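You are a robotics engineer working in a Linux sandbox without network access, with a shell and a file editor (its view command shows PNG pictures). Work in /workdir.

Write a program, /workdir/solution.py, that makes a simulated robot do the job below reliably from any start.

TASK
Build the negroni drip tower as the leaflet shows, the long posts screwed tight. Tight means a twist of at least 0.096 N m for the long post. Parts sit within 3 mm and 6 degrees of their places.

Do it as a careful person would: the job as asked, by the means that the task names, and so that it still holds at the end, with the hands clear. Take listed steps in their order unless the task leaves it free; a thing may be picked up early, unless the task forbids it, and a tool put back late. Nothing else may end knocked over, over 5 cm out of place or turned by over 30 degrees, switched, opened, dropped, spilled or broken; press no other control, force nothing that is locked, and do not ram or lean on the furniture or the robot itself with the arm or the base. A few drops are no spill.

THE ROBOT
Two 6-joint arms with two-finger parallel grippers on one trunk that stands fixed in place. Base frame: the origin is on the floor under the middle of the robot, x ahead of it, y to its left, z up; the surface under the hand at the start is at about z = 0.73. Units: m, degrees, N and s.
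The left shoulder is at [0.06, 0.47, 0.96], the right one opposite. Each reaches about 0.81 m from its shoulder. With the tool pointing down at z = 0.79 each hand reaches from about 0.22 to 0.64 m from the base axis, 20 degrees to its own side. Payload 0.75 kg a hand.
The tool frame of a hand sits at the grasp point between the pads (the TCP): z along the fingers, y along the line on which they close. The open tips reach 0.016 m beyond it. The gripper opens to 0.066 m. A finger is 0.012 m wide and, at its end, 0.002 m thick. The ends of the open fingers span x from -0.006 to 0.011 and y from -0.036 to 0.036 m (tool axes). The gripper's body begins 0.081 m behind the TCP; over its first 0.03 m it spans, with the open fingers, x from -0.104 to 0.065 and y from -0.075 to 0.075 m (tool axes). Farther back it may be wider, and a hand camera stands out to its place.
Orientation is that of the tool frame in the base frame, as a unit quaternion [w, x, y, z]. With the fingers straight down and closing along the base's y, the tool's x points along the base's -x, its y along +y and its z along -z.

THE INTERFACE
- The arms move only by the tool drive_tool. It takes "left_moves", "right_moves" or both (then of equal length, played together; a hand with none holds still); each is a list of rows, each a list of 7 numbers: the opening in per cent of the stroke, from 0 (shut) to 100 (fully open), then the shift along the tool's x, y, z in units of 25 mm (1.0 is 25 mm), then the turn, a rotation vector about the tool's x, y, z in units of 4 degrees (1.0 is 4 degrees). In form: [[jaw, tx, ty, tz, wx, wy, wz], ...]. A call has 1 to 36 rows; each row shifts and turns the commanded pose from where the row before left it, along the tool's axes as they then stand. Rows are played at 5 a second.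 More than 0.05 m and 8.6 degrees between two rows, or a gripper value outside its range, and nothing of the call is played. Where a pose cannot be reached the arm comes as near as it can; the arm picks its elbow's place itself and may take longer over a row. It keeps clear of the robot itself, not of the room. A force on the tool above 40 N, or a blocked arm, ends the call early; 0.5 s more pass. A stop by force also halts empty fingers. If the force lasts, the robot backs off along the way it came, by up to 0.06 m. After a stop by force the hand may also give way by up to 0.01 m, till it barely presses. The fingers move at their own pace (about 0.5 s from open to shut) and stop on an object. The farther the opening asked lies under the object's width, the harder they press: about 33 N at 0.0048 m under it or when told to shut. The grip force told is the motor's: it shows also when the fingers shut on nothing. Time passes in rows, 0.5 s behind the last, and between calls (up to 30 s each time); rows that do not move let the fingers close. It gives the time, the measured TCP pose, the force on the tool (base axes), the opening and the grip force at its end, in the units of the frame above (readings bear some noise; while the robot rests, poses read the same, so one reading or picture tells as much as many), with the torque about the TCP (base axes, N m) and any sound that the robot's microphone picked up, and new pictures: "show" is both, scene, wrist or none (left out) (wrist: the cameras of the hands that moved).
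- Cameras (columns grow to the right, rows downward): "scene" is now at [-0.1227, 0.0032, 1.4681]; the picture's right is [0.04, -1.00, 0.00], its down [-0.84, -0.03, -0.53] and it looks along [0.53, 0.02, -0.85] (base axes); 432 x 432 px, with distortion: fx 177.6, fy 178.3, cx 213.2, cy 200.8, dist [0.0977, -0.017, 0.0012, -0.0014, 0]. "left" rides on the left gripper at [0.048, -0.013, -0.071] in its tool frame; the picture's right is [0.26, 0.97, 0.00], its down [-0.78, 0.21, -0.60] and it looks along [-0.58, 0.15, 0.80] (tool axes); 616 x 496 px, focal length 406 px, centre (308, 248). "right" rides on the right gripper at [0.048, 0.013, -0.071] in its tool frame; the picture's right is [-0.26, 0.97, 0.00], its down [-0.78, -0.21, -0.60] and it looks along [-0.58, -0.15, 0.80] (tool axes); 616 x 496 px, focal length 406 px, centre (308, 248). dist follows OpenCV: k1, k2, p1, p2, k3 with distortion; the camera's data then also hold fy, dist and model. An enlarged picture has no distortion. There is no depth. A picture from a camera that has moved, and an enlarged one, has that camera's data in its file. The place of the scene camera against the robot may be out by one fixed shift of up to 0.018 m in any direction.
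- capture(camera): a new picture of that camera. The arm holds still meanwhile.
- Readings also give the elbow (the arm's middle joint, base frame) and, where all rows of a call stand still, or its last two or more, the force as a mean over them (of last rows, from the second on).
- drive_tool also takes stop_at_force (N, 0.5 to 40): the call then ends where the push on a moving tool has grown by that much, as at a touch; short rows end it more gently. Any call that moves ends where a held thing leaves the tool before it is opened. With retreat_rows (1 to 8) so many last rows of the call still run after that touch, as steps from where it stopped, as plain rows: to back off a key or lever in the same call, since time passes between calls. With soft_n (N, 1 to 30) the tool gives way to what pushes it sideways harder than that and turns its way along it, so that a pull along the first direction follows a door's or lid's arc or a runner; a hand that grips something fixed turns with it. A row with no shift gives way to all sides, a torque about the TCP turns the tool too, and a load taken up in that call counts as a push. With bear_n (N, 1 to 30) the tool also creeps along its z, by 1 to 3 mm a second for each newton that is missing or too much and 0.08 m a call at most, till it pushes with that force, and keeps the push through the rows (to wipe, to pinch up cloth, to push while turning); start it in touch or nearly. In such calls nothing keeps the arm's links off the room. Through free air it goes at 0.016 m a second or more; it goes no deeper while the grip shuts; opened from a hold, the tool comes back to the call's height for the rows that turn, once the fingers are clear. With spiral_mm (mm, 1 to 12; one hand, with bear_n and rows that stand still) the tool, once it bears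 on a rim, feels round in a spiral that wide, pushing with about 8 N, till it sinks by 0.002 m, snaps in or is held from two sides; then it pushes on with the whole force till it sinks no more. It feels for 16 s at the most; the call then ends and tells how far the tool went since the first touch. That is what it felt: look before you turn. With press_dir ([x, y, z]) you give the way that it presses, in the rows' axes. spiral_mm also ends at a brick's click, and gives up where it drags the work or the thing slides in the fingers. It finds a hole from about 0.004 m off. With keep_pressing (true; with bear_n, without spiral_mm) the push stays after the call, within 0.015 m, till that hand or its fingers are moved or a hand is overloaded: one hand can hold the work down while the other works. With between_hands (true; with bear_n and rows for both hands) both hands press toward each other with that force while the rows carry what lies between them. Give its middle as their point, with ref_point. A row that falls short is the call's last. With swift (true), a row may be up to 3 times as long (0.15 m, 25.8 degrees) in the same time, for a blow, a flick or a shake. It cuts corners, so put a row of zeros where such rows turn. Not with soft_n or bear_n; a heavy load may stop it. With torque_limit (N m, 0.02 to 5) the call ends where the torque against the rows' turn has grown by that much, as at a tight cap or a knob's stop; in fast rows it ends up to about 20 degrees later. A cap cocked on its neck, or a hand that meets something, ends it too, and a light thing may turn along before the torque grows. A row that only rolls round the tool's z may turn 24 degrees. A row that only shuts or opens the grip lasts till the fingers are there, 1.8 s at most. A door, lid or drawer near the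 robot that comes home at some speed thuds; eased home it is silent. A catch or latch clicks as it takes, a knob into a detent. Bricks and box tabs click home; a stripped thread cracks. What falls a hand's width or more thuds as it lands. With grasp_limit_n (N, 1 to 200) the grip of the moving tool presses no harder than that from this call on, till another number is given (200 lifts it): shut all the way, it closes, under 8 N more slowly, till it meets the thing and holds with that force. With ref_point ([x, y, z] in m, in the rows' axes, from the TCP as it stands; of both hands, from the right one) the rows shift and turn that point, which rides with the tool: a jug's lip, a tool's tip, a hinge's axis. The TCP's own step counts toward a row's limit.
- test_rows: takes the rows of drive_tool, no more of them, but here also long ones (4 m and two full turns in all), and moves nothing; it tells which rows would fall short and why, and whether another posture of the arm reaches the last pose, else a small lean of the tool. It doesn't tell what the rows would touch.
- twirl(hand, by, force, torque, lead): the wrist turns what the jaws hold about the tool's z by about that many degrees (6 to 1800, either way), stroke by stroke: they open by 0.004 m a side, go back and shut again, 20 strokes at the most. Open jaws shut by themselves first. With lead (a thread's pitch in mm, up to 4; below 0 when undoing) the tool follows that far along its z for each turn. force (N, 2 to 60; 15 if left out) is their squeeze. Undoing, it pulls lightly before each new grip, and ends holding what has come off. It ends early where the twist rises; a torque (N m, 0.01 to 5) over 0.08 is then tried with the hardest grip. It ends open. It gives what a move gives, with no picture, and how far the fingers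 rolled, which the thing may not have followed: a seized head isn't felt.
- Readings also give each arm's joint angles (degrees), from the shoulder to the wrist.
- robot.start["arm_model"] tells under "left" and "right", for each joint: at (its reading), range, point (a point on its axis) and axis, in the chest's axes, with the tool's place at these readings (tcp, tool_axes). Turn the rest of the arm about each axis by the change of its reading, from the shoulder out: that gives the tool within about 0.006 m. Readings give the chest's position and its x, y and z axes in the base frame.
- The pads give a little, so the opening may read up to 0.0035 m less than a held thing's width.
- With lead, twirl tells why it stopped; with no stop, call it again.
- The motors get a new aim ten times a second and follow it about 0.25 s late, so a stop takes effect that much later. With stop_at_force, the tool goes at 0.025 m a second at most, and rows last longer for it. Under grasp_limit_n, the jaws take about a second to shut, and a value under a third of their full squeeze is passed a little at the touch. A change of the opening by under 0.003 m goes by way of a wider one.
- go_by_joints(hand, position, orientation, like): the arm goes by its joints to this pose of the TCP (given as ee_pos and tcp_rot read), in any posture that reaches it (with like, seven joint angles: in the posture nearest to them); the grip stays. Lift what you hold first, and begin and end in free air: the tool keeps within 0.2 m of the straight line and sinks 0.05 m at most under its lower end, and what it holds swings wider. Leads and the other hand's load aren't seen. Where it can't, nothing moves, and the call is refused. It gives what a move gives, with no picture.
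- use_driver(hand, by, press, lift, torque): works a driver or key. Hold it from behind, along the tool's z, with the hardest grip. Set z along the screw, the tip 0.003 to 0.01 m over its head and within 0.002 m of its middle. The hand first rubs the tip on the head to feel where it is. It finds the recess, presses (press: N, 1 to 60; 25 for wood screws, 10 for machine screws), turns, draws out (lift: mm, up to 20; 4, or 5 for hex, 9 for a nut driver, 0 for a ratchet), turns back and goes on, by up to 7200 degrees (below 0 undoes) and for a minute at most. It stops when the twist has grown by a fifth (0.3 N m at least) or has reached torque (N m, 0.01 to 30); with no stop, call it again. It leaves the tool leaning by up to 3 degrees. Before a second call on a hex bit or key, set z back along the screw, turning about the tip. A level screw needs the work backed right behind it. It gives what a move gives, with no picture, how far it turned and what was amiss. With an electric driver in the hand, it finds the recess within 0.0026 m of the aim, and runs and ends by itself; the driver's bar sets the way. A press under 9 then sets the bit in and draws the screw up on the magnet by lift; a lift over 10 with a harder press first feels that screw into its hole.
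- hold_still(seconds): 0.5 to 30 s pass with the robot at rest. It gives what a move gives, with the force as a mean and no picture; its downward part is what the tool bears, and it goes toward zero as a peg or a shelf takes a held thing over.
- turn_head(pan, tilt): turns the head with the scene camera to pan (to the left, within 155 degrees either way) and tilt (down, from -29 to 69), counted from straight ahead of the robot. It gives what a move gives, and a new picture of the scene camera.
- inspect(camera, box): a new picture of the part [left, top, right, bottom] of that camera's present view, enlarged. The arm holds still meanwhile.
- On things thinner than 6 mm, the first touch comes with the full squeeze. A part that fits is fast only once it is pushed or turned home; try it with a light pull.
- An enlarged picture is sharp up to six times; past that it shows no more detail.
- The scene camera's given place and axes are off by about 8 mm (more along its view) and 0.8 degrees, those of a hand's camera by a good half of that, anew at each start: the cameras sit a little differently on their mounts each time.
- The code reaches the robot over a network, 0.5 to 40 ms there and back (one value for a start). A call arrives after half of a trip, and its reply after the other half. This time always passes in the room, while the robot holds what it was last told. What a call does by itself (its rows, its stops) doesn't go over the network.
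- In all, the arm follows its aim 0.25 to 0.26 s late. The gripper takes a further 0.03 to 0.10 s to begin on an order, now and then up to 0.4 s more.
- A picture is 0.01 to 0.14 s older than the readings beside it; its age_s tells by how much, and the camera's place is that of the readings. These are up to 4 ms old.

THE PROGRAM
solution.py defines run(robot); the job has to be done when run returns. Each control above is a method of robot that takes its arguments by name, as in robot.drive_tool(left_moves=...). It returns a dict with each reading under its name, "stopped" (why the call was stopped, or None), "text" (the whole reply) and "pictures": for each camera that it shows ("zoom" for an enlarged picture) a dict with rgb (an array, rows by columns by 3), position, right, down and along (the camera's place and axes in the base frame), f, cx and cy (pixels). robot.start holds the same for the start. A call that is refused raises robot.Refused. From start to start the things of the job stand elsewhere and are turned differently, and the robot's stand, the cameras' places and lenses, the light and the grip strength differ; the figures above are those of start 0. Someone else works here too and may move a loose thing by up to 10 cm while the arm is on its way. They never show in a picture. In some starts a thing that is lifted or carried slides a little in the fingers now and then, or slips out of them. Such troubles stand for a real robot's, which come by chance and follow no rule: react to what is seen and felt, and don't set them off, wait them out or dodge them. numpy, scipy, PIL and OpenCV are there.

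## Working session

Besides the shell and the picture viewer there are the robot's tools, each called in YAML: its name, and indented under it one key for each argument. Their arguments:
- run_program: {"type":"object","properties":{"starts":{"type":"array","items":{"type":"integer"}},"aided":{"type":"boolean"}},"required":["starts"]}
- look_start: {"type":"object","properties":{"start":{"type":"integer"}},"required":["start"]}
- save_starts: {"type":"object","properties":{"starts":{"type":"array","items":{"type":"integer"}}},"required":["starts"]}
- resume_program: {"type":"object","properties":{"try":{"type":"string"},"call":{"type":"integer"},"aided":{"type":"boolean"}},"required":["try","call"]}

Start 0 reads:
time_s: 0.0
left_ee_pos: [0.3547, 0.2209, 1.0603]
left_tcp_rot: [-0.006, 0.001, 1.0, 0.005]
left_force: [0.4, -0.4, -0.4]
left_torque: [0.0, 0.0, -0.02]
left_finger_gap: 0.066
left_finger_force: 0.0
left_joint angles: [40.2, 5.7, 0.0, 82.9, 0.0, 92.3, 40.0]
left_elbow: [0.1279, 0.4119, 1.253]
right_ee_pos: [0.3391, -0.094, 0.9681]
right_tcp_rot: [-0.005, -0.003, 1.0, -0.006]
right_force: [0.0, 0.1, 0.4]
right_torque: [-0.01, -0.03, 0.02]
right_finger_gap: 0.066
right_finger_force: 0.2
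right_joint angles: [53.4, 23.6, 0.0, 74.7, 0.0, 82.7, 53.1]
right_elbow: [0.1641, -0.33, 1.2109]
chest position: [0.0001, 0.0, 0.9601]
chest axes: [[1.0, 0.0, 0.0], [0.0, 1.0, 0.0], [0.0, 0.0, 1.0]]
head pan, tilt: [2.2, 57.7]
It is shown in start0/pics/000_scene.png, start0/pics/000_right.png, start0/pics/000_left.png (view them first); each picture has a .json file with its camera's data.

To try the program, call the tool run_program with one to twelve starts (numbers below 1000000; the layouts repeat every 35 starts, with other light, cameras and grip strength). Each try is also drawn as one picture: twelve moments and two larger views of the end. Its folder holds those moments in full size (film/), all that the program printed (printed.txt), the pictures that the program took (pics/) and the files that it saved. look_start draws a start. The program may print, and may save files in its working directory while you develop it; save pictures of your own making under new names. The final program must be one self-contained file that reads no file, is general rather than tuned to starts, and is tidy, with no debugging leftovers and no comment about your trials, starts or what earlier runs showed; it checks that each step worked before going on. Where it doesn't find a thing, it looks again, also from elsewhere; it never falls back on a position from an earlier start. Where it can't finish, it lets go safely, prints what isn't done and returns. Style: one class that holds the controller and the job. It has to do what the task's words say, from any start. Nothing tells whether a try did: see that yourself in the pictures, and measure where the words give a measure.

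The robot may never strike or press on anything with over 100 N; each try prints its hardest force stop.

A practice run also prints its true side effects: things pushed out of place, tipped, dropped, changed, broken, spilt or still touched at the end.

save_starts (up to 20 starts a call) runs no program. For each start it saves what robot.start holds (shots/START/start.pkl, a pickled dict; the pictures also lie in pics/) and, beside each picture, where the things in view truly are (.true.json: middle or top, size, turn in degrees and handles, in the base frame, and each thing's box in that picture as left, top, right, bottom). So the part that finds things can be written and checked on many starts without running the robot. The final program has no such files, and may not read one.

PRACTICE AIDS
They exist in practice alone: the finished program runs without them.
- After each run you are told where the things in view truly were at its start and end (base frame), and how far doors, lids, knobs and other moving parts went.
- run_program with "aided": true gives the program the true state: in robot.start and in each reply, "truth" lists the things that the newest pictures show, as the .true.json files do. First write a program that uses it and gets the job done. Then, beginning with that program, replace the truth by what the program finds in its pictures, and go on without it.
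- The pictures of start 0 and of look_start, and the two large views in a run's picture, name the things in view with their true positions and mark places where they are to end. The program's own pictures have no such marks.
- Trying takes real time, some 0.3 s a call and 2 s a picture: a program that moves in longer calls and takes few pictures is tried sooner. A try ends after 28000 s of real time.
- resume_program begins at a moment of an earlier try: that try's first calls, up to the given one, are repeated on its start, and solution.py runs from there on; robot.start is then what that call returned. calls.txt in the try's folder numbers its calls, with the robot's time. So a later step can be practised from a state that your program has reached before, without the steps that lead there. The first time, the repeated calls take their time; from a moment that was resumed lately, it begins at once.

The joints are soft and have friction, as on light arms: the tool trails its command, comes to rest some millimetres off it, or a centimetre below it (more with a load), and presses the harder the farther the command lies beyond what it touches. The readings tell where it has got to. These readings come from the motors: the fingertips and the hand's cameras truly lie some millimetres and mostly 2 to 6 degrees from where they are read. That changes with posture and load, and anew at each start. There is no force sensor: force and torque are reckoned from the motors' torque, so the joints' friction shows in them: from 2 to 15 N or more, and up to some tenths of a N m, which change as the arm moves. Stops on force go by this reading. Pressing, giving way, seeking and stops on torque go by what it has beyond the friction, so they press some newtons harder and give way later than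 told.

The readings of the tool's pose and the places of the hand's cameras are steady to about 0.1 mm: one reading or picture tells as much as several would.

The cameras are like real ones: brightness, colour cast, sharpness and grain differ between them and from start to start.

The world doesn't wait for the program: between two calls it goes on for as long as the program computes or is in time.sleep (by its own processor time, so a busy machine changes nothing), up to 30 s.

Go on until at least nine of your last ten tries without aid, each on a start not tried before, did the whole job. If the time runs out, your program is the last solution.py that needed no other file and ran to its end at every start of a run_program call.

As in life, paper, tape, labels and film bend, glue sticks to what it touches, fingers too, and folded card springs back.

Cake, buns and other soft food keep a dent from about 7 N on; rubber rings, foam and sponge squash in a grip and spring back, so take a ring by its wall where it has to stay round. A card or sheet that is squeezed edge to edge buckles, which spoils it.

```bash
cd /workdir; ls -laR . | head -60; cat start0/pics/*.json; nproc; free -g; python3 -c "import numpy, scipy, cv2, PIL; print(numpy.__version__, scipy.__version__, cv2.__version__, PIL.__version__)"
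```

```text
.:
total 16
drwxr-xr-x  4 agent agent 4096 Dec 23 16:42 .
drwxr-xr-x 22 root  root  4096 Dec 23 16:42 ..
drwxr-xr-x  2 agent agent 4096 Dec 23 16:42 pics
drwxr-xr-x  3 agent agent 4096 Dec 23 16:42 start0

./pics:
total 8
drwxr-xr-x 2 agent agent 4096 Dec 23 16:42 .
drwxr-xr-x 4 agent agent 4096 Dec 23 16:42 ..

./start0:
total 12
drwxr-xr-x 3 agent agent 4096 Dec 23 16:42 .
drwxr-xr-x 4 agent agent 4096 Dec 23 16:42 ..
drwxr-xr-x 2 agent agent 4096 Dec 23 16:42 pics

./start0/pics:
total 1164
drwxr-xr-x 2 agent agent   4096 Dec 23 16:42 .
drwxr-xr-x 3 agent agent   4096 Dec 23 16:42 ..
-rw-r--r-- 1 agent agent    198 Jan  1  1970 000_left.json
-rw-r--r-- 1 agent agent 449153 Jan  1  1970 000_left.png
-rw-r--r-- 1 agent agent    198 Jan  1  1970 000_right.json
-rw-r--r-- 1 agent agent 446807 Jan  1  1970 000_right.png
-rw-r--r-- 1 agent agent    276 Jan  1  1970 000_scene.json
-rw-r--r-- 1 agent agent 270233 Jan  1  1970 000_scene.png
{"position": [0.3071, 0.2064, 1.1321], "right": [-0.2549, 0.9668, 0.0136], "down": [0.7831, 0.1982, 0.5896], "along": [0.5673, 0.1608, -0.8076], "f": 405.5, "cx": 308.0, "cy": 248.0, "age_s": 0.034}{"position": [0.2915, -0.0795, 1.0375], "right": [0.2503, 0.968, -0.0143], "down": [0.783, -0.1937, 0.591], "along": [0.5693, -0.1592, -0.8066], "f": 405.5, "cx": 308.0, "cy": 248.0, "age_s": 0.023}{"position": [-0.1227, 0.0032, 1.4681], "right": [0.0383, -0.9993, 0.0], "down": [-0.8449, -0.0324, -0.534], "along": [0.5336, 0.0205, -0.8455], "f": 177.6, "cx": 213.2, "cy": 200.8, "fy": 178.3, "dist": [0.0977, -0.017, 0.0012, -0.0014, 0], "model": "radial", "age_s": 0.047}2
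               total        used        free      shared  buff/cache   available
Mem:               3           0           3           0           0           3
Swap:              0           0           0
2.3.5 1.16.1 4.12.0 12.3.0
```

View /workdir/start0/pics/000_scene.png

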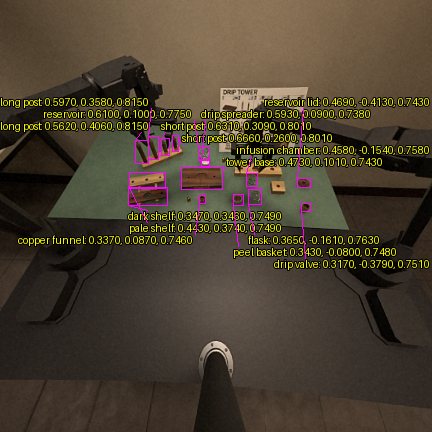

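View /workdir/start0/pics/000_right.png

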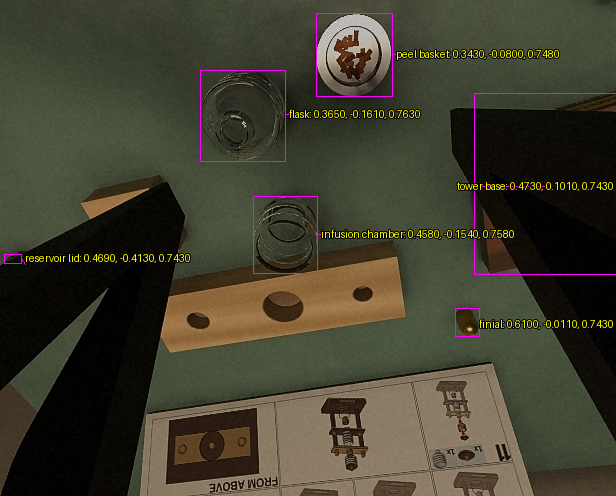

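View /workdir/start0/pics/000_left.png

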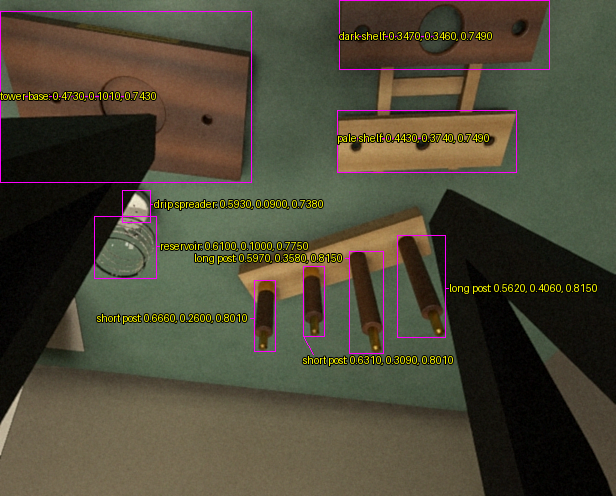

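save_starts:
  starts: [0,1,2,3,4,5,6,7,8,9,10,11,12,13,14,15,16,17,18,19]

```text
shots/0: start.pkl, pics/000_scene.true.json, pics/000_right.true.json, pics/000_left.true.json
shots/1: start.pkl, pics/000_scene.true.json, pics/000_right.true.json, pics/000_left.true.json
shots/2: start.pkl, pics/000_scene.true.json, pics/000_right.true.json, pics/000_left.true.json
shots/3: start.pkl, pics/000_scene.true.json, pics/000_right.true.json, pics/000_left.true.json
shots/4: start.pkl, pics/000_scene.true.json, pics/000_right.true.json, pics/000_left.true.json
shots/5: start.pkl, pics/000_scene.true.json, pics/000_right.true.json, pics/000_left.true.json
shots/6: start.pkl, pics/000_scene.true.json, pics/000_right.true.json, pics/000_left.true.json
shots/7: start.pkl, pics/000_scene.true.json, pics/000_right.true.json, pics/000_left.true.json
shots/8: start.pkl, pics/000_scene.true.json, pics/000_right.true.json, pics/000_left.true.json
shots/9: start.pkl, pics/000_scene.true.json, pics/000_right.true.json, pics/000_left.true.json
shots/10: start.pkl, pics/000_scene.true.json, pics/000_right.true.json, pics/000_left.true.json
shots/11: start.pkl, pics/000_scene.true.json, pics/000_right.true.json, pics/000_left.true.json
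shots/12: start.pkl, pics/000_scene.true.json, pics/000_right.true.json, pics/000_left.true.json
shots/13: start.pkl, pics/000_scene.true.json, pics/000_right.true.json, pics/000_left.true.json
shots/14: start.pkl, pics/000_scene.true.json, pics/000_right.true.json, pics/000_left.true.json
shots/15: start.pkl, pics/000_scene.true.json, pics/000_right.true.json, pics/000_left.true.json
shots/16: start.pkl, pics/000_scene.true.json, pics/000_right.true.json, pics/000_left.true.json
shots/17: start.pkl, pics/000_scene.true.json, pics/000_right.true.json, pics/000_left.true.json
shots/18: start.pkl, pics/000_scene.true.json, pics/000_right.true.json, pics/000_left.true.json
shots/19: start.pkl, pics/000_scene.true.json, pics/000_right.true.json, pics/000_left.true.json
```

look_start:
  start: 1

```text
time_s: 0.0
left_ee_pos: [0.3358, 0.3332, 1.0417]
left_tcp_rot: [-0.005, 0.001, 1.0, 0.004]
left_force: [0.0, -0.1, 0.2]
left_torque: [0.01, 0.03, -0.05]
left_finger_gap: 0.0659
left_finger_force: 0.1
left_joint angles: [26.5, -9.1, 0.0, 103.8, -0.1, 86.1, 26.3]
left_elbow: [0.07, 0.465, 1.2661]
right_ee_pos: [0.3523, -0.0051, 0.9774]
right_tcp_rot: [-0.004, -0.002, 1.0, -0.008]
right_force: [0.3, 0.8, -0.5]
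right_torque: [-0.02, -0.03, -0.01]
right_finger_gap: 0.0659
right_finger_force: 0.1
right_joint angles: [57.8, 46.1, 0.0, 33.9, 0.0, 101.1, 57.6]
right_elbow: [0.197, -0.252, 1.1249]
chest position: [-0.0001, 0.0001, 0.9601]
chest axes: [[1.0, 0.0, 0.0], [0.0, 1.0, 0.0], [0.0, 0.0, 1.0]]
head pan, tilt: [-0.2, 45.7]
pictures: runs/002_start1/pics/000_scene.png, runs/002_start1/pics/000_right.png, runs/002_start1/pics/000_left.png
```

```bash
cd /workdir; ls shots/0 shots/0/pics; cat shots/0/pics/000_scene.true.json; echo; python3 -c "
import pickle
d=pickle.load(open('shots/0/start.pkl','rb'))
for k,v in d.items():
    if k=='pictures':
        for c,p in v.items():
            print(c,{a:(b if a!='rgb' else b.shape) for a,b in p.items()})
    else: print(k, v)
"
```

```text
shots/0:
pics
start.pkl

shots/0/pics:
000_left.json
000_left.png
000_left.true.json
000_right.json
000_right.png
000_right.true.json
000_scene.json
000_scene.png
000_scene.true.json
{"time_s": 0.0, "things": [{"name": "tower base", "centre": [0.473, 0.101, 0.743], "size": [0.2, 0.12, 0.026], "yaw": -85.0, "tilt": 0, "foot_top_z": [0.73, 0.756], "box": [181, 167, 222, 189]}, {"name": "short post", "centre": [0.631, 0.309, 0.801], "size": [0.021, 0.021, 0.098], "yaw": -54.0, "tilt": 0, "foot_top_z": [0.752, 0.85], "box": [161, 138, 169, 155]}, {"name": "short post", "centre": [0.666, 0.26, 0.801], "size": [0.021, 0.021, 0.098], "yaw": -54.0, "tilt": 0, "foot_top_z": [0.752, 0.85], "box": [172, 135, 178, 151]}, {"name": "finial", "centre": [0.61, -0.011, 0.743], "size": [0.018, 0.018, 0.026], "yaw": -127.0, "tilt": 0, "foot_top_z": [0.73, 0.756]}, {"name": "dark shelf", "centre": [0.347, 0.346, 0.749], "size": [0.168, 0.054, 0.01], "yaw": -74.0, "tilt": 0, "foot_top_z": [0.744, 0.754], "box": [128,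 187, 167, 205]}, {"name": "pale shelf", "centre": [0.443, 0.374, 0.749], "size": [0.168, 0.054, 0.01], "yaw": -74.0, "tilt": 0, "foot_top_z": [0.744, 0.754], "box": [129, 172, 165, 188]}, {"name": "flask", "centre": [0.365, -0.161, 0.763], "size": [0.054, 0.054, 0.066], "yaw": -113.0, "tilt": 0, "foot_top_z": [0.73, 0.796], "box": [248, 189, 261, 204]}, {"name": "copper funnel", "centre": [0.337, 0.087, 0.746], "size": [0.031, 0.031, 0.032], "yaw": 45.0, "tilt": 0, "foot_top_z": [0.73, 0.762], "box": [199, 195, 205, 203]}, {"name": "infusion chamber", "centre": [0.458, -0.154, 0.758], "size": [0.048, 0.048, 0.057], "yaw": -106.0, "tilt": 0, "foot_top_z": [0.73, 0.787], "box": [246, 173, 257, 186]}, {"name": "peel basket", "centre": [0.343, -0.08, 0.748], "size": [0.047, 0.047, 0.037], "yaw": 8.0, "tilt": 0, "foot_top_z": [0.73, 0.767], "box": [233, 194, 243, 205]}, {"name": "drip spreader", "centre": [0.593, 0.09, 0.738], "size": [0.047, 0.047, 0.015], "yaw": -141.0, "tilt": 0, "foot_top_z": [0.73, 0.745], "box": [201, 159, 209, 166]}, {"name": "drip valve", "centre": [0.317, -0.379, 0.751], "size": [0.029, 0.04, 0.043], "yaw": 86.0, "tilt": 0, "foot_top_z": [0.73, 0.773], "box": [301, 203, 310, 211]}, {"name": "reservoir", "centre": [0.61, 0.1, 0.775], "size": [0.054, 0.054, 0.061], "yaw": -167.0, "tilt": 0, "foot_top_z": [0.745, 0.806], "box": [198, 147, 209, 160]}, {"name": "reservoir lid", "centre": [0.469, -0.413, 0.743], "size": [0.055, 0.055, 0.026], "yaw": 72.0, "tilt": 0, "foot_top_z": [0.73, 0.756], "box": [297, 178, 310, 187]}, {"name": "long post", "centre": [0.562, 0.406, 0.815], "size": [0.021, 0.021, 0.15], "yaw": 126.0, "tilt": 0, "foot_top_z": [0.74, 0.89], "box": [135, 140, 148, 163]}, {"name": "long post", "centre": [0.597, 0.358, 0.815], "size": [0.021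, 0.021, 0.15], "yaw": 126.0, "tilt": 0, "foot_top_z": [0.74, 0.89], "box": [148, 136, 158, 159]}]}
stopped None
text time_s: 0.0
left_ee_pos: [0.3547, 0.2209, 1.0603]
left_tcp_rot: [-0.006, 0.001, 1.0, 0.005]
left_force: [0.4, -0.4, -0.4]
left_torque: [0.0, 0.0, -0.02]
left_finger_gap: 0.066
left_finger_force: 0.0
left_joint angles: [40.2, 5.7, 0.0, 82.9, 0.0, 92.3, 40.0]
left_elbow: [0.1279, 0.4119, 1.253]
right_ee_pos: [0.3391, -0.094, 0.9681]
right_tcp_rot: [-0.005, -0.003, 1.0, -0.006]
right_force: [0.0, 0.1, 0.4]
right_torque: [-0.01, -0.03, 0.02]
right_finger_gap: 0.066
right_finger_force: 0.2
right_joint angles: [53.4, 23.6, 0.0, 74.7, 0.0, 82.7, 53.1]
right_elbow: [0.1641, -0.33, 1.2109]
chest position: [0.0001, 0.0, 0.9601]
chest axes: [[1.0, 0.0, 0.0], [0.0, 1.0, 0.0], [0.0, 0.0, 1.0]]
head pan, tilt: [2.2, 57.7]
time_s 0.0
left_ee_pos [0.3547, 0.2209, 1.0603]
left_tcp_rot [-0.006, 0.001, 1.0, 0.005]
left_force [0.4, -0.4, -0.4]
left_torque [0.0, 0.0, -0.02]
left_finger_gap 0.066
left_finger_force 0.0
left_joint angles [40.2, 5.7, 0.0, 82.9, 0.0, 92.3, 40.0]
left_elbow [0.1279, 0.4119, 1.253]
right_ee_pos [0.3391, -0.094, 0.9681]
right_tcp_rot [-0.005, -0.003, 1.0, -0.006]
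right_force [0.0, 0.1, 0.4]
right_torque [-0.01, -0.03, 0.02]
right_finger_gap 0.066
right_finger_force 0.2
right_joint angles [53.4, 23.6, 0.0, 74.7, 0.0, 82.7, 53.1]
right_elbow [0.1641, -0.33, 1.2109]
chest position [0.0001, 0.0, 0.9601]
chest axes [[1.0, 0.0, 0.0], [0.0, 1.0, 0.0], [0.0, 0.0, 1.0]]
head pan, tilt [2.2, 57.7]
scene {'position': array([-0.1227,  0.0032,  1.4681]), 'right': array([ 0.0383, -0.9993,  0.    ]), 'down': array([-0.8449, -0.0324, -0.534 ]), 'along': array([ 0.5336,  0.0205, -0.8455]), 'f': 177.6, 'cx': 213.2, 'cy': 200.8, 'fy': 178.3, 'dist': array([ 0.0977, -0.017 ,  0.0012, -0.0014,  0.    ]), 'model': 'radial', 'age_s': 0.047, 'rgb': (432, 432, 3)}
right {'position': array([ 0.2915, -0.0795,  1.0375]), 'right': array([ 0.2503,  0.968 , -0.0143]), 'down': array([ 0.783 , -0.1937,  0.591 ]), 'along': array([ 0.5693, -0.1592, -0.8066]), 'f': 405.5, 'cx': 308.0, 'cy': 248.0, 'age_s': 0.023, 'rgb': (496, 616, 3)}
left {'position': array([0.3071, 0.2064, 1.1321]), 'right': array([-0.2549,  0.9668,  0.0136]), 'down': array([0.7831, 0.1982, 0.5896]), 'along': array([ 0.5673,  0.1608, -0.8076]), 'f': 405.5, 'cx': 308.0, 'cy': 248.0, 'age_s': 0.034, 'rgb': (496, 616, 3)}
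arm_model {'left': {'at': [40.21, 5.71, 0.0, 82.86, 0.01, 92.33, 40.02], 'range': [[-175.0, 175.0], [-104.0, 70.0], [0.0, 0.0], [2.0, 178.0], [-175.0, 175.0], [-105.0, 126.0], [-175.0, 175.0]], 'point': [[0.06, 0.47, -0.048], [0.06, 0.47, 0.0], [0.06, 0.47, 0.0], [0.128, 0.4125, 0.2926], [0.2807, 0.2834, 0.2976], [0.3571, 0.2189, 0.3001], [0.3558, 0.2199, 0.1953]], 'axis': [[0.0, 0.0, -1.0], [0.6456, 0.7637, 0.0], [0.0, 0.0, 0.0], [0.6456, 0.7637, 0.0], [-0.7635, 0.6454, -0.025], [0.6456, 0.7637, -0.0002], [0.0122, -0.0101, 0.9999]], 'slides': [False, False, False, False, False, False, False], 'tcp': [0.3547, 0.2209, 0.1004], 'tool_axes': [[-0.9999, 0.0024, 0.0114], [0.0025, 0.9999, 0.01], [-0.0114, 0.0101, -0.9999]]}, 'right': {'at': [53.41, 23.59, 0.0, 74.71, 0.04, 82.65, 53.1], 'range': [[-175.0, 175.0], [-104.0, 70.0], [0.0, 0.0], [2.0, 178.0], [-175.0, 175.0], [-105.0, 126.0], [-175.0, 175.0]], 'point': [[0.06, -0.47, -0.0481], [0.06, -0.47, 0.0], [0.06, -0.47, 0.0], [0.1641, -0.3298, 0.2511], [0.2821, -0.1709, 0.2222], [0.341, -0.0914, 0.2078], [0.34, -0.0928, 0.1031]], 'axis': [[0.0, 0.0, 1.0], [-0.8029, 0.5961, 0.0], [0.0, 0.0, 0.0], [-0.8029, 0.5961, 0.0], [0.5899, 0.7945, -0.1443], [-0.8029, 0.5962, 0.0006], [-0.0104, -0.0129, -0.9999]], 'slides': [False, False, False, False, False, False, False], 'tcp': [0.339, -0.094, 0.0081], 'tool_axes': [[-0.9999, -0.0045, 0.0096], [-0.0046, 0.9999, -0.0129], [-0.0096, -0.0129, -0.9999]]}}
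```

View /workdir/runs/002_start1/pics/000_scene.png

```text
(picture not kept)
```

View /workdir/shots/0/pics/000_scene.png

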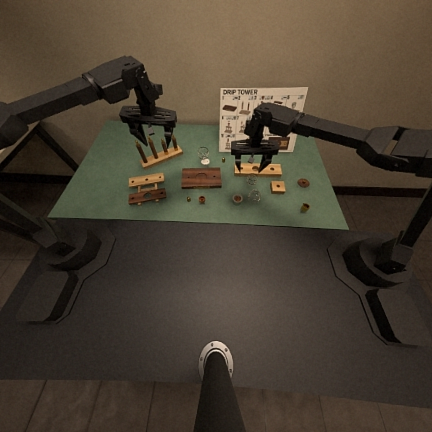

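```bash
cd /workdir; cat > solution.py <<'EOF'
import numpy as np
from PIL import Image
def run(robot):
    s=robot.start
    print(s.keys())
    print(s.get('truth'))
    r=robot.go_by_joints(hand='right',position=[0.30,-0.45,1.05],orientation=[0,0,1,0])
    print(r['text'])
    print(r.keys())
    r=robot.go_by_joints(hand='left',position=[0.30,0.45,1.05],orientation=[0,0,1,0])
    r=robot.turn_head(pan=0,tilt=40)
    print(r['text'])
    p=r['pictures']['scene']
    def px(P):
        d=np.array(P)-p['position']
        return p['cx']+p['f']*d@p['right']/(d@p['along']), p['cy']+p['f']*d@p['down']/(d@p['along'])
    a=px([0.75,0.05,1.0]); b=px([0.68,-0.45,0.73])
    print(a,b)
    r=robot.inspect(camera='scene',box=[int(a[0]),int(a[1]),int(b[0]),int(b[1])])
    print(r['text'], {k:(v if k!='rgb' else v.shape) for k,v in r['pictures']['zoom'].items()})
    for y in (0.45,0.25,0.05,-0.15,-0.35):
      for x in (0.35,0.58):
        c=px([x,y,0.75])
        r=robot.inspect(camera='scene',box=[int(c[0]-28),int(c[1]-28),int(c[0]+28),int(c[1]+28)])
EOF
```

```text
(no output)
```

run_program:
  starts: [0]
  aided: true

```text
start 0: the program ran to its end; ended at 4 s after 14 calls; force stops 0; side effects: none; picture: runs/003_start0/film.png
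truly, at the start (base frame, m): tower base middle [0.473, 0.101, 0.743], turned -85.0 degrees; short post middle [0.631, 0.309, 0.801], turned -54.0 degrees; short post middle [0.666, 0.26, 0.801], turned -54.0 degrees; finial middle [0.61, -0.011, 0.743], turned -127.0 degrees; dark shelf middle [0.347, 0.346, 0.749], turned -74.0 degrees; pale shelf middle [0.443, 0.374, 0.749], turned -74.0 degrees; flask middle [0.365, -0.161, 0.763], turned -113.0 degrees; copper funnel middle [0.337, 0.087, 0.746], turned 45.0 degrees; infusion chamber middle [0.458, -0.154, 0.758], turned -106.0 degrees; peel basket middle [0.343, -0.08, 0.748], turned 8.0 degrees; drip spreader middle [0.593, 0.09, 0.738], turned -141.0 degrees; drip valve middle [0.317, -0.379, 0.751], turned 86.0 degrees; reservoir middle [0.61, 0.1, 0.775], turned -167.0 degrees; reservoir lid middle [0.469, -0.413, 0.743], turned 72.0 degrees; long post middle [0.562, 0.406, 0.815], turned 126.0 degrees; long post middle [0.597, 0.358, 0.815], turned 126.0 degrees
truly, at the end (base frame, m): tower base middle [0.473, 0.101, 0.743], turned -85.0 degrees; short post middle [0.631, 0.309, 0.801], turned -54.0 degrees; finial middle [0.343, 0.152, 0.743], turned 14.0 degrees; short post middle [0.666, 0.26, 0.801], turned -54.0 degrees; dark shelf middle [0.347, 0.346, 0.749], turned -74.0 degrees; pale shelf middle [0.443, 0.374, 0.749], turned -74.0 degrees; flask middle [0.365, -0.161, 0.763], turned -113.0 degrees; copper funnel middle [0.337, 0.087, 0.746], turned 45.0 degrees; infusion chamber middle [0.458, -0.154, 0.758], turned -106.0 degrees; peel basket middle [0.343, -0.08, 0.748], turned 8.0 degrees; drip spreader middle [0.593, 0.09, 0.738], turned -141.0 degrees; drip valve middle [0.317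, -0.379, 0.751], turned 86.0 degrees; reservoir middle [0.61, 0.1, 0.775], turned -167.0 degrees; reservoir lid middle [0.469, -0.413, 0.743], turned 72.0 degrees; long post middle [0.562, 0.406, 0.815], turned 126.0 degrees; long post middle [0.597, 0.358, 0.815], turned 126.0 degrees
 [0.021, 0.021, 0.15], 'yaw': 126.0, 'tilt': 0, 'foot_top_z': [0.74, 0.89]}, {'name': 'long post', 'centre': [0.597, 0.358, 0.815], 'size': [0.021, 0.021, 0.15], 'yaw': 126.0, 'tilt': 0, 'foot_top_z': [0.74, 0.89]}]
time_s: 1.7
left_ee_pos: [0.355, 0.2211, 1.0602]
left_tcp_rot: [-0.005, 0.002, 1.0, 0.006]
left_force: [-0.5, 0.2, -0.3]
left_torque: [0.02, 0.16, 0.0]
left_finger_gap: 0.066
left_finger_force: 0.0
left_joint angles: [40.2, 5.7, 0.0, 82.9, -0.2, 92.3, 40.0]
left_elbow: [0.1279, 0.4119, 1.253]
right_ee_pos: [0.3025, -0.4492, 1.0468]
right_tcp_rot: [-0.004, -0.003, 1.0, -0.001]
right_force: [6.5, 0.8, 2.0]
right_torque: [0.0, -0.27, 0.03]
right_finger_gap: 0.066
right_finger_force: 0.1
right_joint angles: [5.0, -21.5, 0.0, 114.2, -0.1, 87.8, 4.7]
right_elbow: [0.006, -0.475, 1.2611]
chest position: [0.0001, 0.0, 0.9601]
chest axes: [[1.0, -0.0001, 0.0], [0.0001, 1.0, 0.0], [0.0, 0.0, 1.0]]
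head pan, tilt: [2.2, 57.7]
dict_keys(['stopped', 'text', 'time_s', 'left_ee_pos', 'left_tcp_rot', 'left_force', 'left_torque', 'left_finger_gap', 'left_finger_force', 'left_joint angles', 'left_elbow', 'right_ee_pos', 'right_tcp_rot', 'right_force', 'right_torque', 'right_finger_gap', 'right_finger_force', 'right_joint angles', 'right_elbow', 'chest position', 'chest axes', 'head pan, tilt', 'truth', 'pictures'])
time_s: 4.3
left_ee_pos: [0.3002, 0.45, 1.0463]
left_tcp_rot: [-0.008, 0.001, 1.0, 0.002]
left_force: [5.2, -1.1, 2.7]
left_torque: [0.11, 0.27, 0.02]
left_finger_gap: 0.066
left_finger_force: 0.1
left_joint angles: [4.9, -21.6, 0.0, 114.5, -0.2, 88.2, 4.7]
left_elbow: [0.0049, 0.4752, 1.2609]
right_ee_pos: [0.3014, -0.4494, 1.0463]
right_tcp_rot: [-0.005, -0.001, 1.0, -0.001]
right_force: [5.2, 0.8, 1.2]
right_torque: [0.05, -0.2, 0.04]
right_finger_gap: 0.066
right_finger_force: 0.1
right_joint angles: [4.9, -21.6, 0.0, 114.4, -0.1, 87.8, 4.8]
right_elbow: [0.0051, -0.4751, 1.261]
chest position: [0.0001, 0.0, 0.9601]
chest axes: [[1.0, 0.0, 0.0], [0.0, 1.0, 0.0], [0.0, 0.0, 1.0]]
head pan, tilt: [0.0, 40.1]
(np.float64(204.14913520575465), np.float64(170.3815223439951)) (np.float64(286.5206957655806), np.float64(214.7266444948692))
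5.34 times; it has an f, cx and cy of its own {'position': array([-0.1002,  0.    ,  1.4978]), 'right': array([ 6.e-04, -1.e+00,  0.e+00]), 'down': array([-6.437e-01, -4.000e-04, -7.653e-01]), 'along': array([ 7.653e-01,  4.000e-04, -6.437e-01]), 'f': 947.6, 'cx': 48.9, 'cy': 262.4, 'age_s': 0.026, 'rgb': (432, 432, 3)}
```

```bash
cd /workdir; ls -R runs/003_start0 | head -70; cat runs/003_start0/calls.txt; head -c 3000 runs/003_start0/printed.txt
```

```text
runs/003_start0:
calls.txt
film
film.png
pics
printed.txt
solution.py

runs/003_start0/film:
00_0s.png
01_0s.png
02_0s.png
03_4s.png
04_4s.png
05_4s.png
06_4s.png
07_4s.png
08_4s.png
09_4s.png
10_4s.png
11_4s.png

runs/003_start0/pics:
000_left.json
000_left.png
000_right.json
000_right.png
000_scene.json
000_scene.png
003_scene.json
003_scene.png
004_zoom.json
004_zoom.png
005_zoom.json
005_zoom.png
006_zoom.json
006_zoom.png
007_zoom.json
007_zoom.png
008_zoom.json
008_zoom.png
009_zoom.json
009_zoom.png
010_zoom.json
010_zoom.png
011_zoom.json
011_zoom.png
012_zoom.json
012_zoom.png
013_zoom.json
013_zoom.png
014_zoom.json
014_zoom.png
1 1.7 s go_by_joints
2 3.1 s go_by_joints
3 4.3 s turn_head
4 4.3 s inspect
5 4.3 s inspect
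6 4.3 s inspect
7 4.4 s inspect
8 4.4 s inspect
9 4.4 s inspect
10 4.4 s inspect
11 4.4 s inspect
12 4.4 s inspect
13 4.5 s inspect
14 4.5 s inspect
dict_keys(['stopped', 'text', 'time_s', 'left_ee_pos', 'left_tcp_rot', 'left_force', 'left_torque', 'left_finger_gap', 'left_finger_force', 'left_joint angles', 'left_elbow', 'right_ee_pos', 'right_tcp_rot', 'right_force', 'right_torque', 'right_finger_gap', 'right_finger_force', 'right_joint angles', 'right_elbow', 'chest position', 'chest axes', 'head pan, tilt', 'truth', 'pictures', 'arm_model'])
[{'name': 'tower base', 'centre': [0.473, 0.101, 0.743], 'size': [0.2, 0.12, 0.026], 'yaw': -85.0, 'tilt': 0, 'foot_top_z': [0.73, 0.756]}, {'name': 'short post', 'centre': [0.631, 0.309, 0.801], 'size': [0.021, 0.021, 0.098], 'yaw': -54.0, 'tilt': 0, 'foot_top_z': [0.752, 0.85]}, {'name': 'short post', 'centre': [0.666, 0.26, 0.801], 'size': [0.021, 0.021, 0.098], 'yaw': -54.0, 'tilt': 0, 'foot_top_z': [0.752, 0.85]}, {'name': 'finial', 'centre': [0.61, -0.011, 0.743], 'size': [0.018, 0.018, 0.026], 'yaw': -127.0, 'tilt': 0, 'foot_top_z': [0.73, 0.756]}, {'name': 'dark shelf', 'centre': [0.347, 0.346, 0.749], 'size': [0.168, 0.054, 0.01], 'yaw': -74.0, 'tilt': 0, 'foot_top_z': [0.744, 0.754]}, {'name': 'pale shelf', 'centre': [0.443, 0.374, 0.749], 'size': [0.168, 0.054, 0.01], 'yaw': -74.0, 'tilt': 0, 'foot_top_z': [0.744, 0.754]}, {'name': 'flask', 'centre': [0.365, -0.161, 0.763], 'size': [0.054, 0.054, 0.066], 'yaw': -113.0, 'tilt': 0, 'foot_top_z': [0.73, 0.796]}, {'name': 'copper funnel', 'centre': [0.337, 0.087, 0.746], 'size': [0.031, 0.031, 0.032], 'yaw': 45.0, 'tilt': 0, 'foot_top_z': [0.73, 0.762]}, {'name': 'infusion chamber', 'centre': [0.458, -0.154, 0.758], 'size': [0.048, 0.048, 0.057], 'yaw': -106.0, 'tilt': 0,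 'foot_top_z': [0.73, 0.787]}, {'name': 'peel basket', 'centre': [0.343, -0.08, 0.748], 'size': [0.047, 0.047, 0.037], 'yaw': 8.0, 'tilt': 0, 'foot_top_z': [0.73, 0.767]}, {'name': 'drip spreader', 'centre': [0.593, 0.09, 0.738], 'size': [0.047, 0.047, 0.015], 'yaw': -141.0, 'tilt': 0, 'foot_top_z': [0.73, 0.745]}, {'name': 'drip valve', 'centre': [0.317, -0.379, 0.751], 'size': [0.029, 0.04, 0.043], 'yaw': 86.0, 'tilt': 0, 'foot_top_z': [0.73, 0.773]}, {'name': 'reservoir', 'centre': [0.61, 0.1, 0.775], 'size': [0.054, 0.054, 0.061], 'yaw': -167.0, 'tilt': 0, 'foot_top_z': [0.745, 0.806]}, {'name': 'reservoir lid', 'centre': [0.469, -0.413, 0.743], 'size': [0.055, 0.055, 0.026], 'yaw': 72.0, 'tilt': 0, 'foot_top_z': [0.73, 0.756]}, {'name': 'long post', 'centre': [0.562, 0.406, 0.815], 'size': [0.021, 0.021, 0.15], 'yaw': 126.0, 'tilt': 0, 'foot_top_z': [0.74, 0.89]}, {'name': 'long post', 'centre': [0.597, 0.358, 0.815], 'size': [0.021, 0.021, 0.15], 'yaw': 126.0, 'tilt': 0, 'foot_top_z': [0.74, 0.89]}]
time_s: 1.7
left_ee_pos: [0.355, 0.2211, 1.0602]
left_tcp_rot: [-0.005, 0.002, 1.0, 0.006]
left_force: [-0.5, 0.2, -0.3]
left_torque: [0.02, 0.16, 0.0]
left_finger_gap: 0.066
left_finger_force: 0.0
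left_joint angles: [40.2, 5.7, 0.0, 82.9, -0.2, 92.3, 40.0]
left_elbow: [0.1279, 0.4119, 1.253]
right_ee_pos: [0.3025, -0.4492, 1.
```

View /workdir/runs/003_start0/film.png

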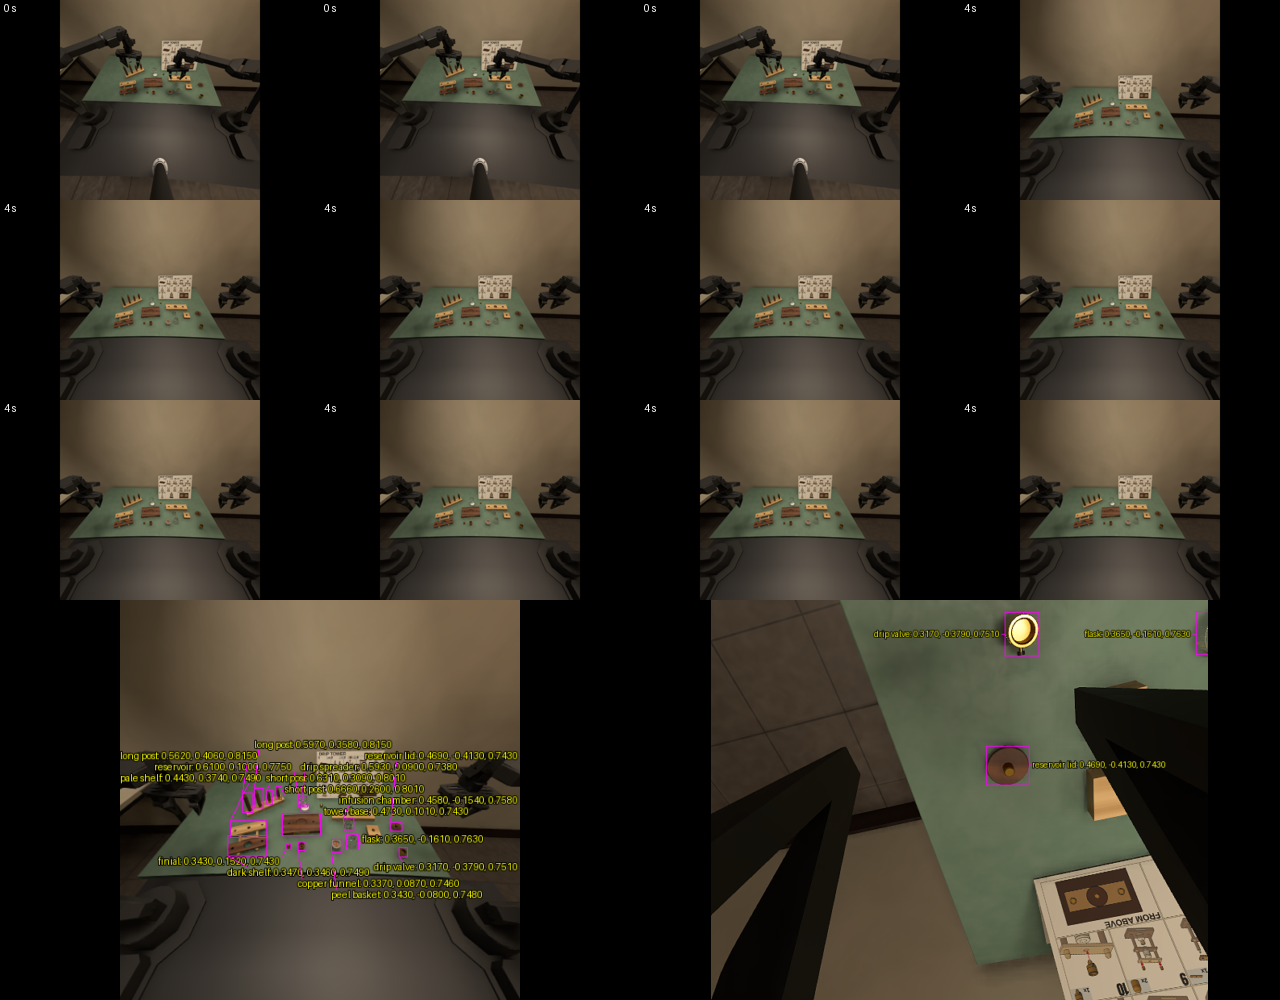

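```bash
cd /workdir; python3 -c "
from PIL import Image
im=Image.open('runs/003_start0/pics/004_zoom.png'); im.resize((1200,1200),Image.LANCZOS).save('/tmp/a.png')
W=Image.new('RGB',(432*5,432*2))
for i in range(10):
    W.paste(Image.open('runs/003_start0/pics/%03d_zoom.png'%(5+i)),((i//2)*432,(1-i%2)*432))
W.save('/tmp/b.png')
"
```

```text
(no output)
```

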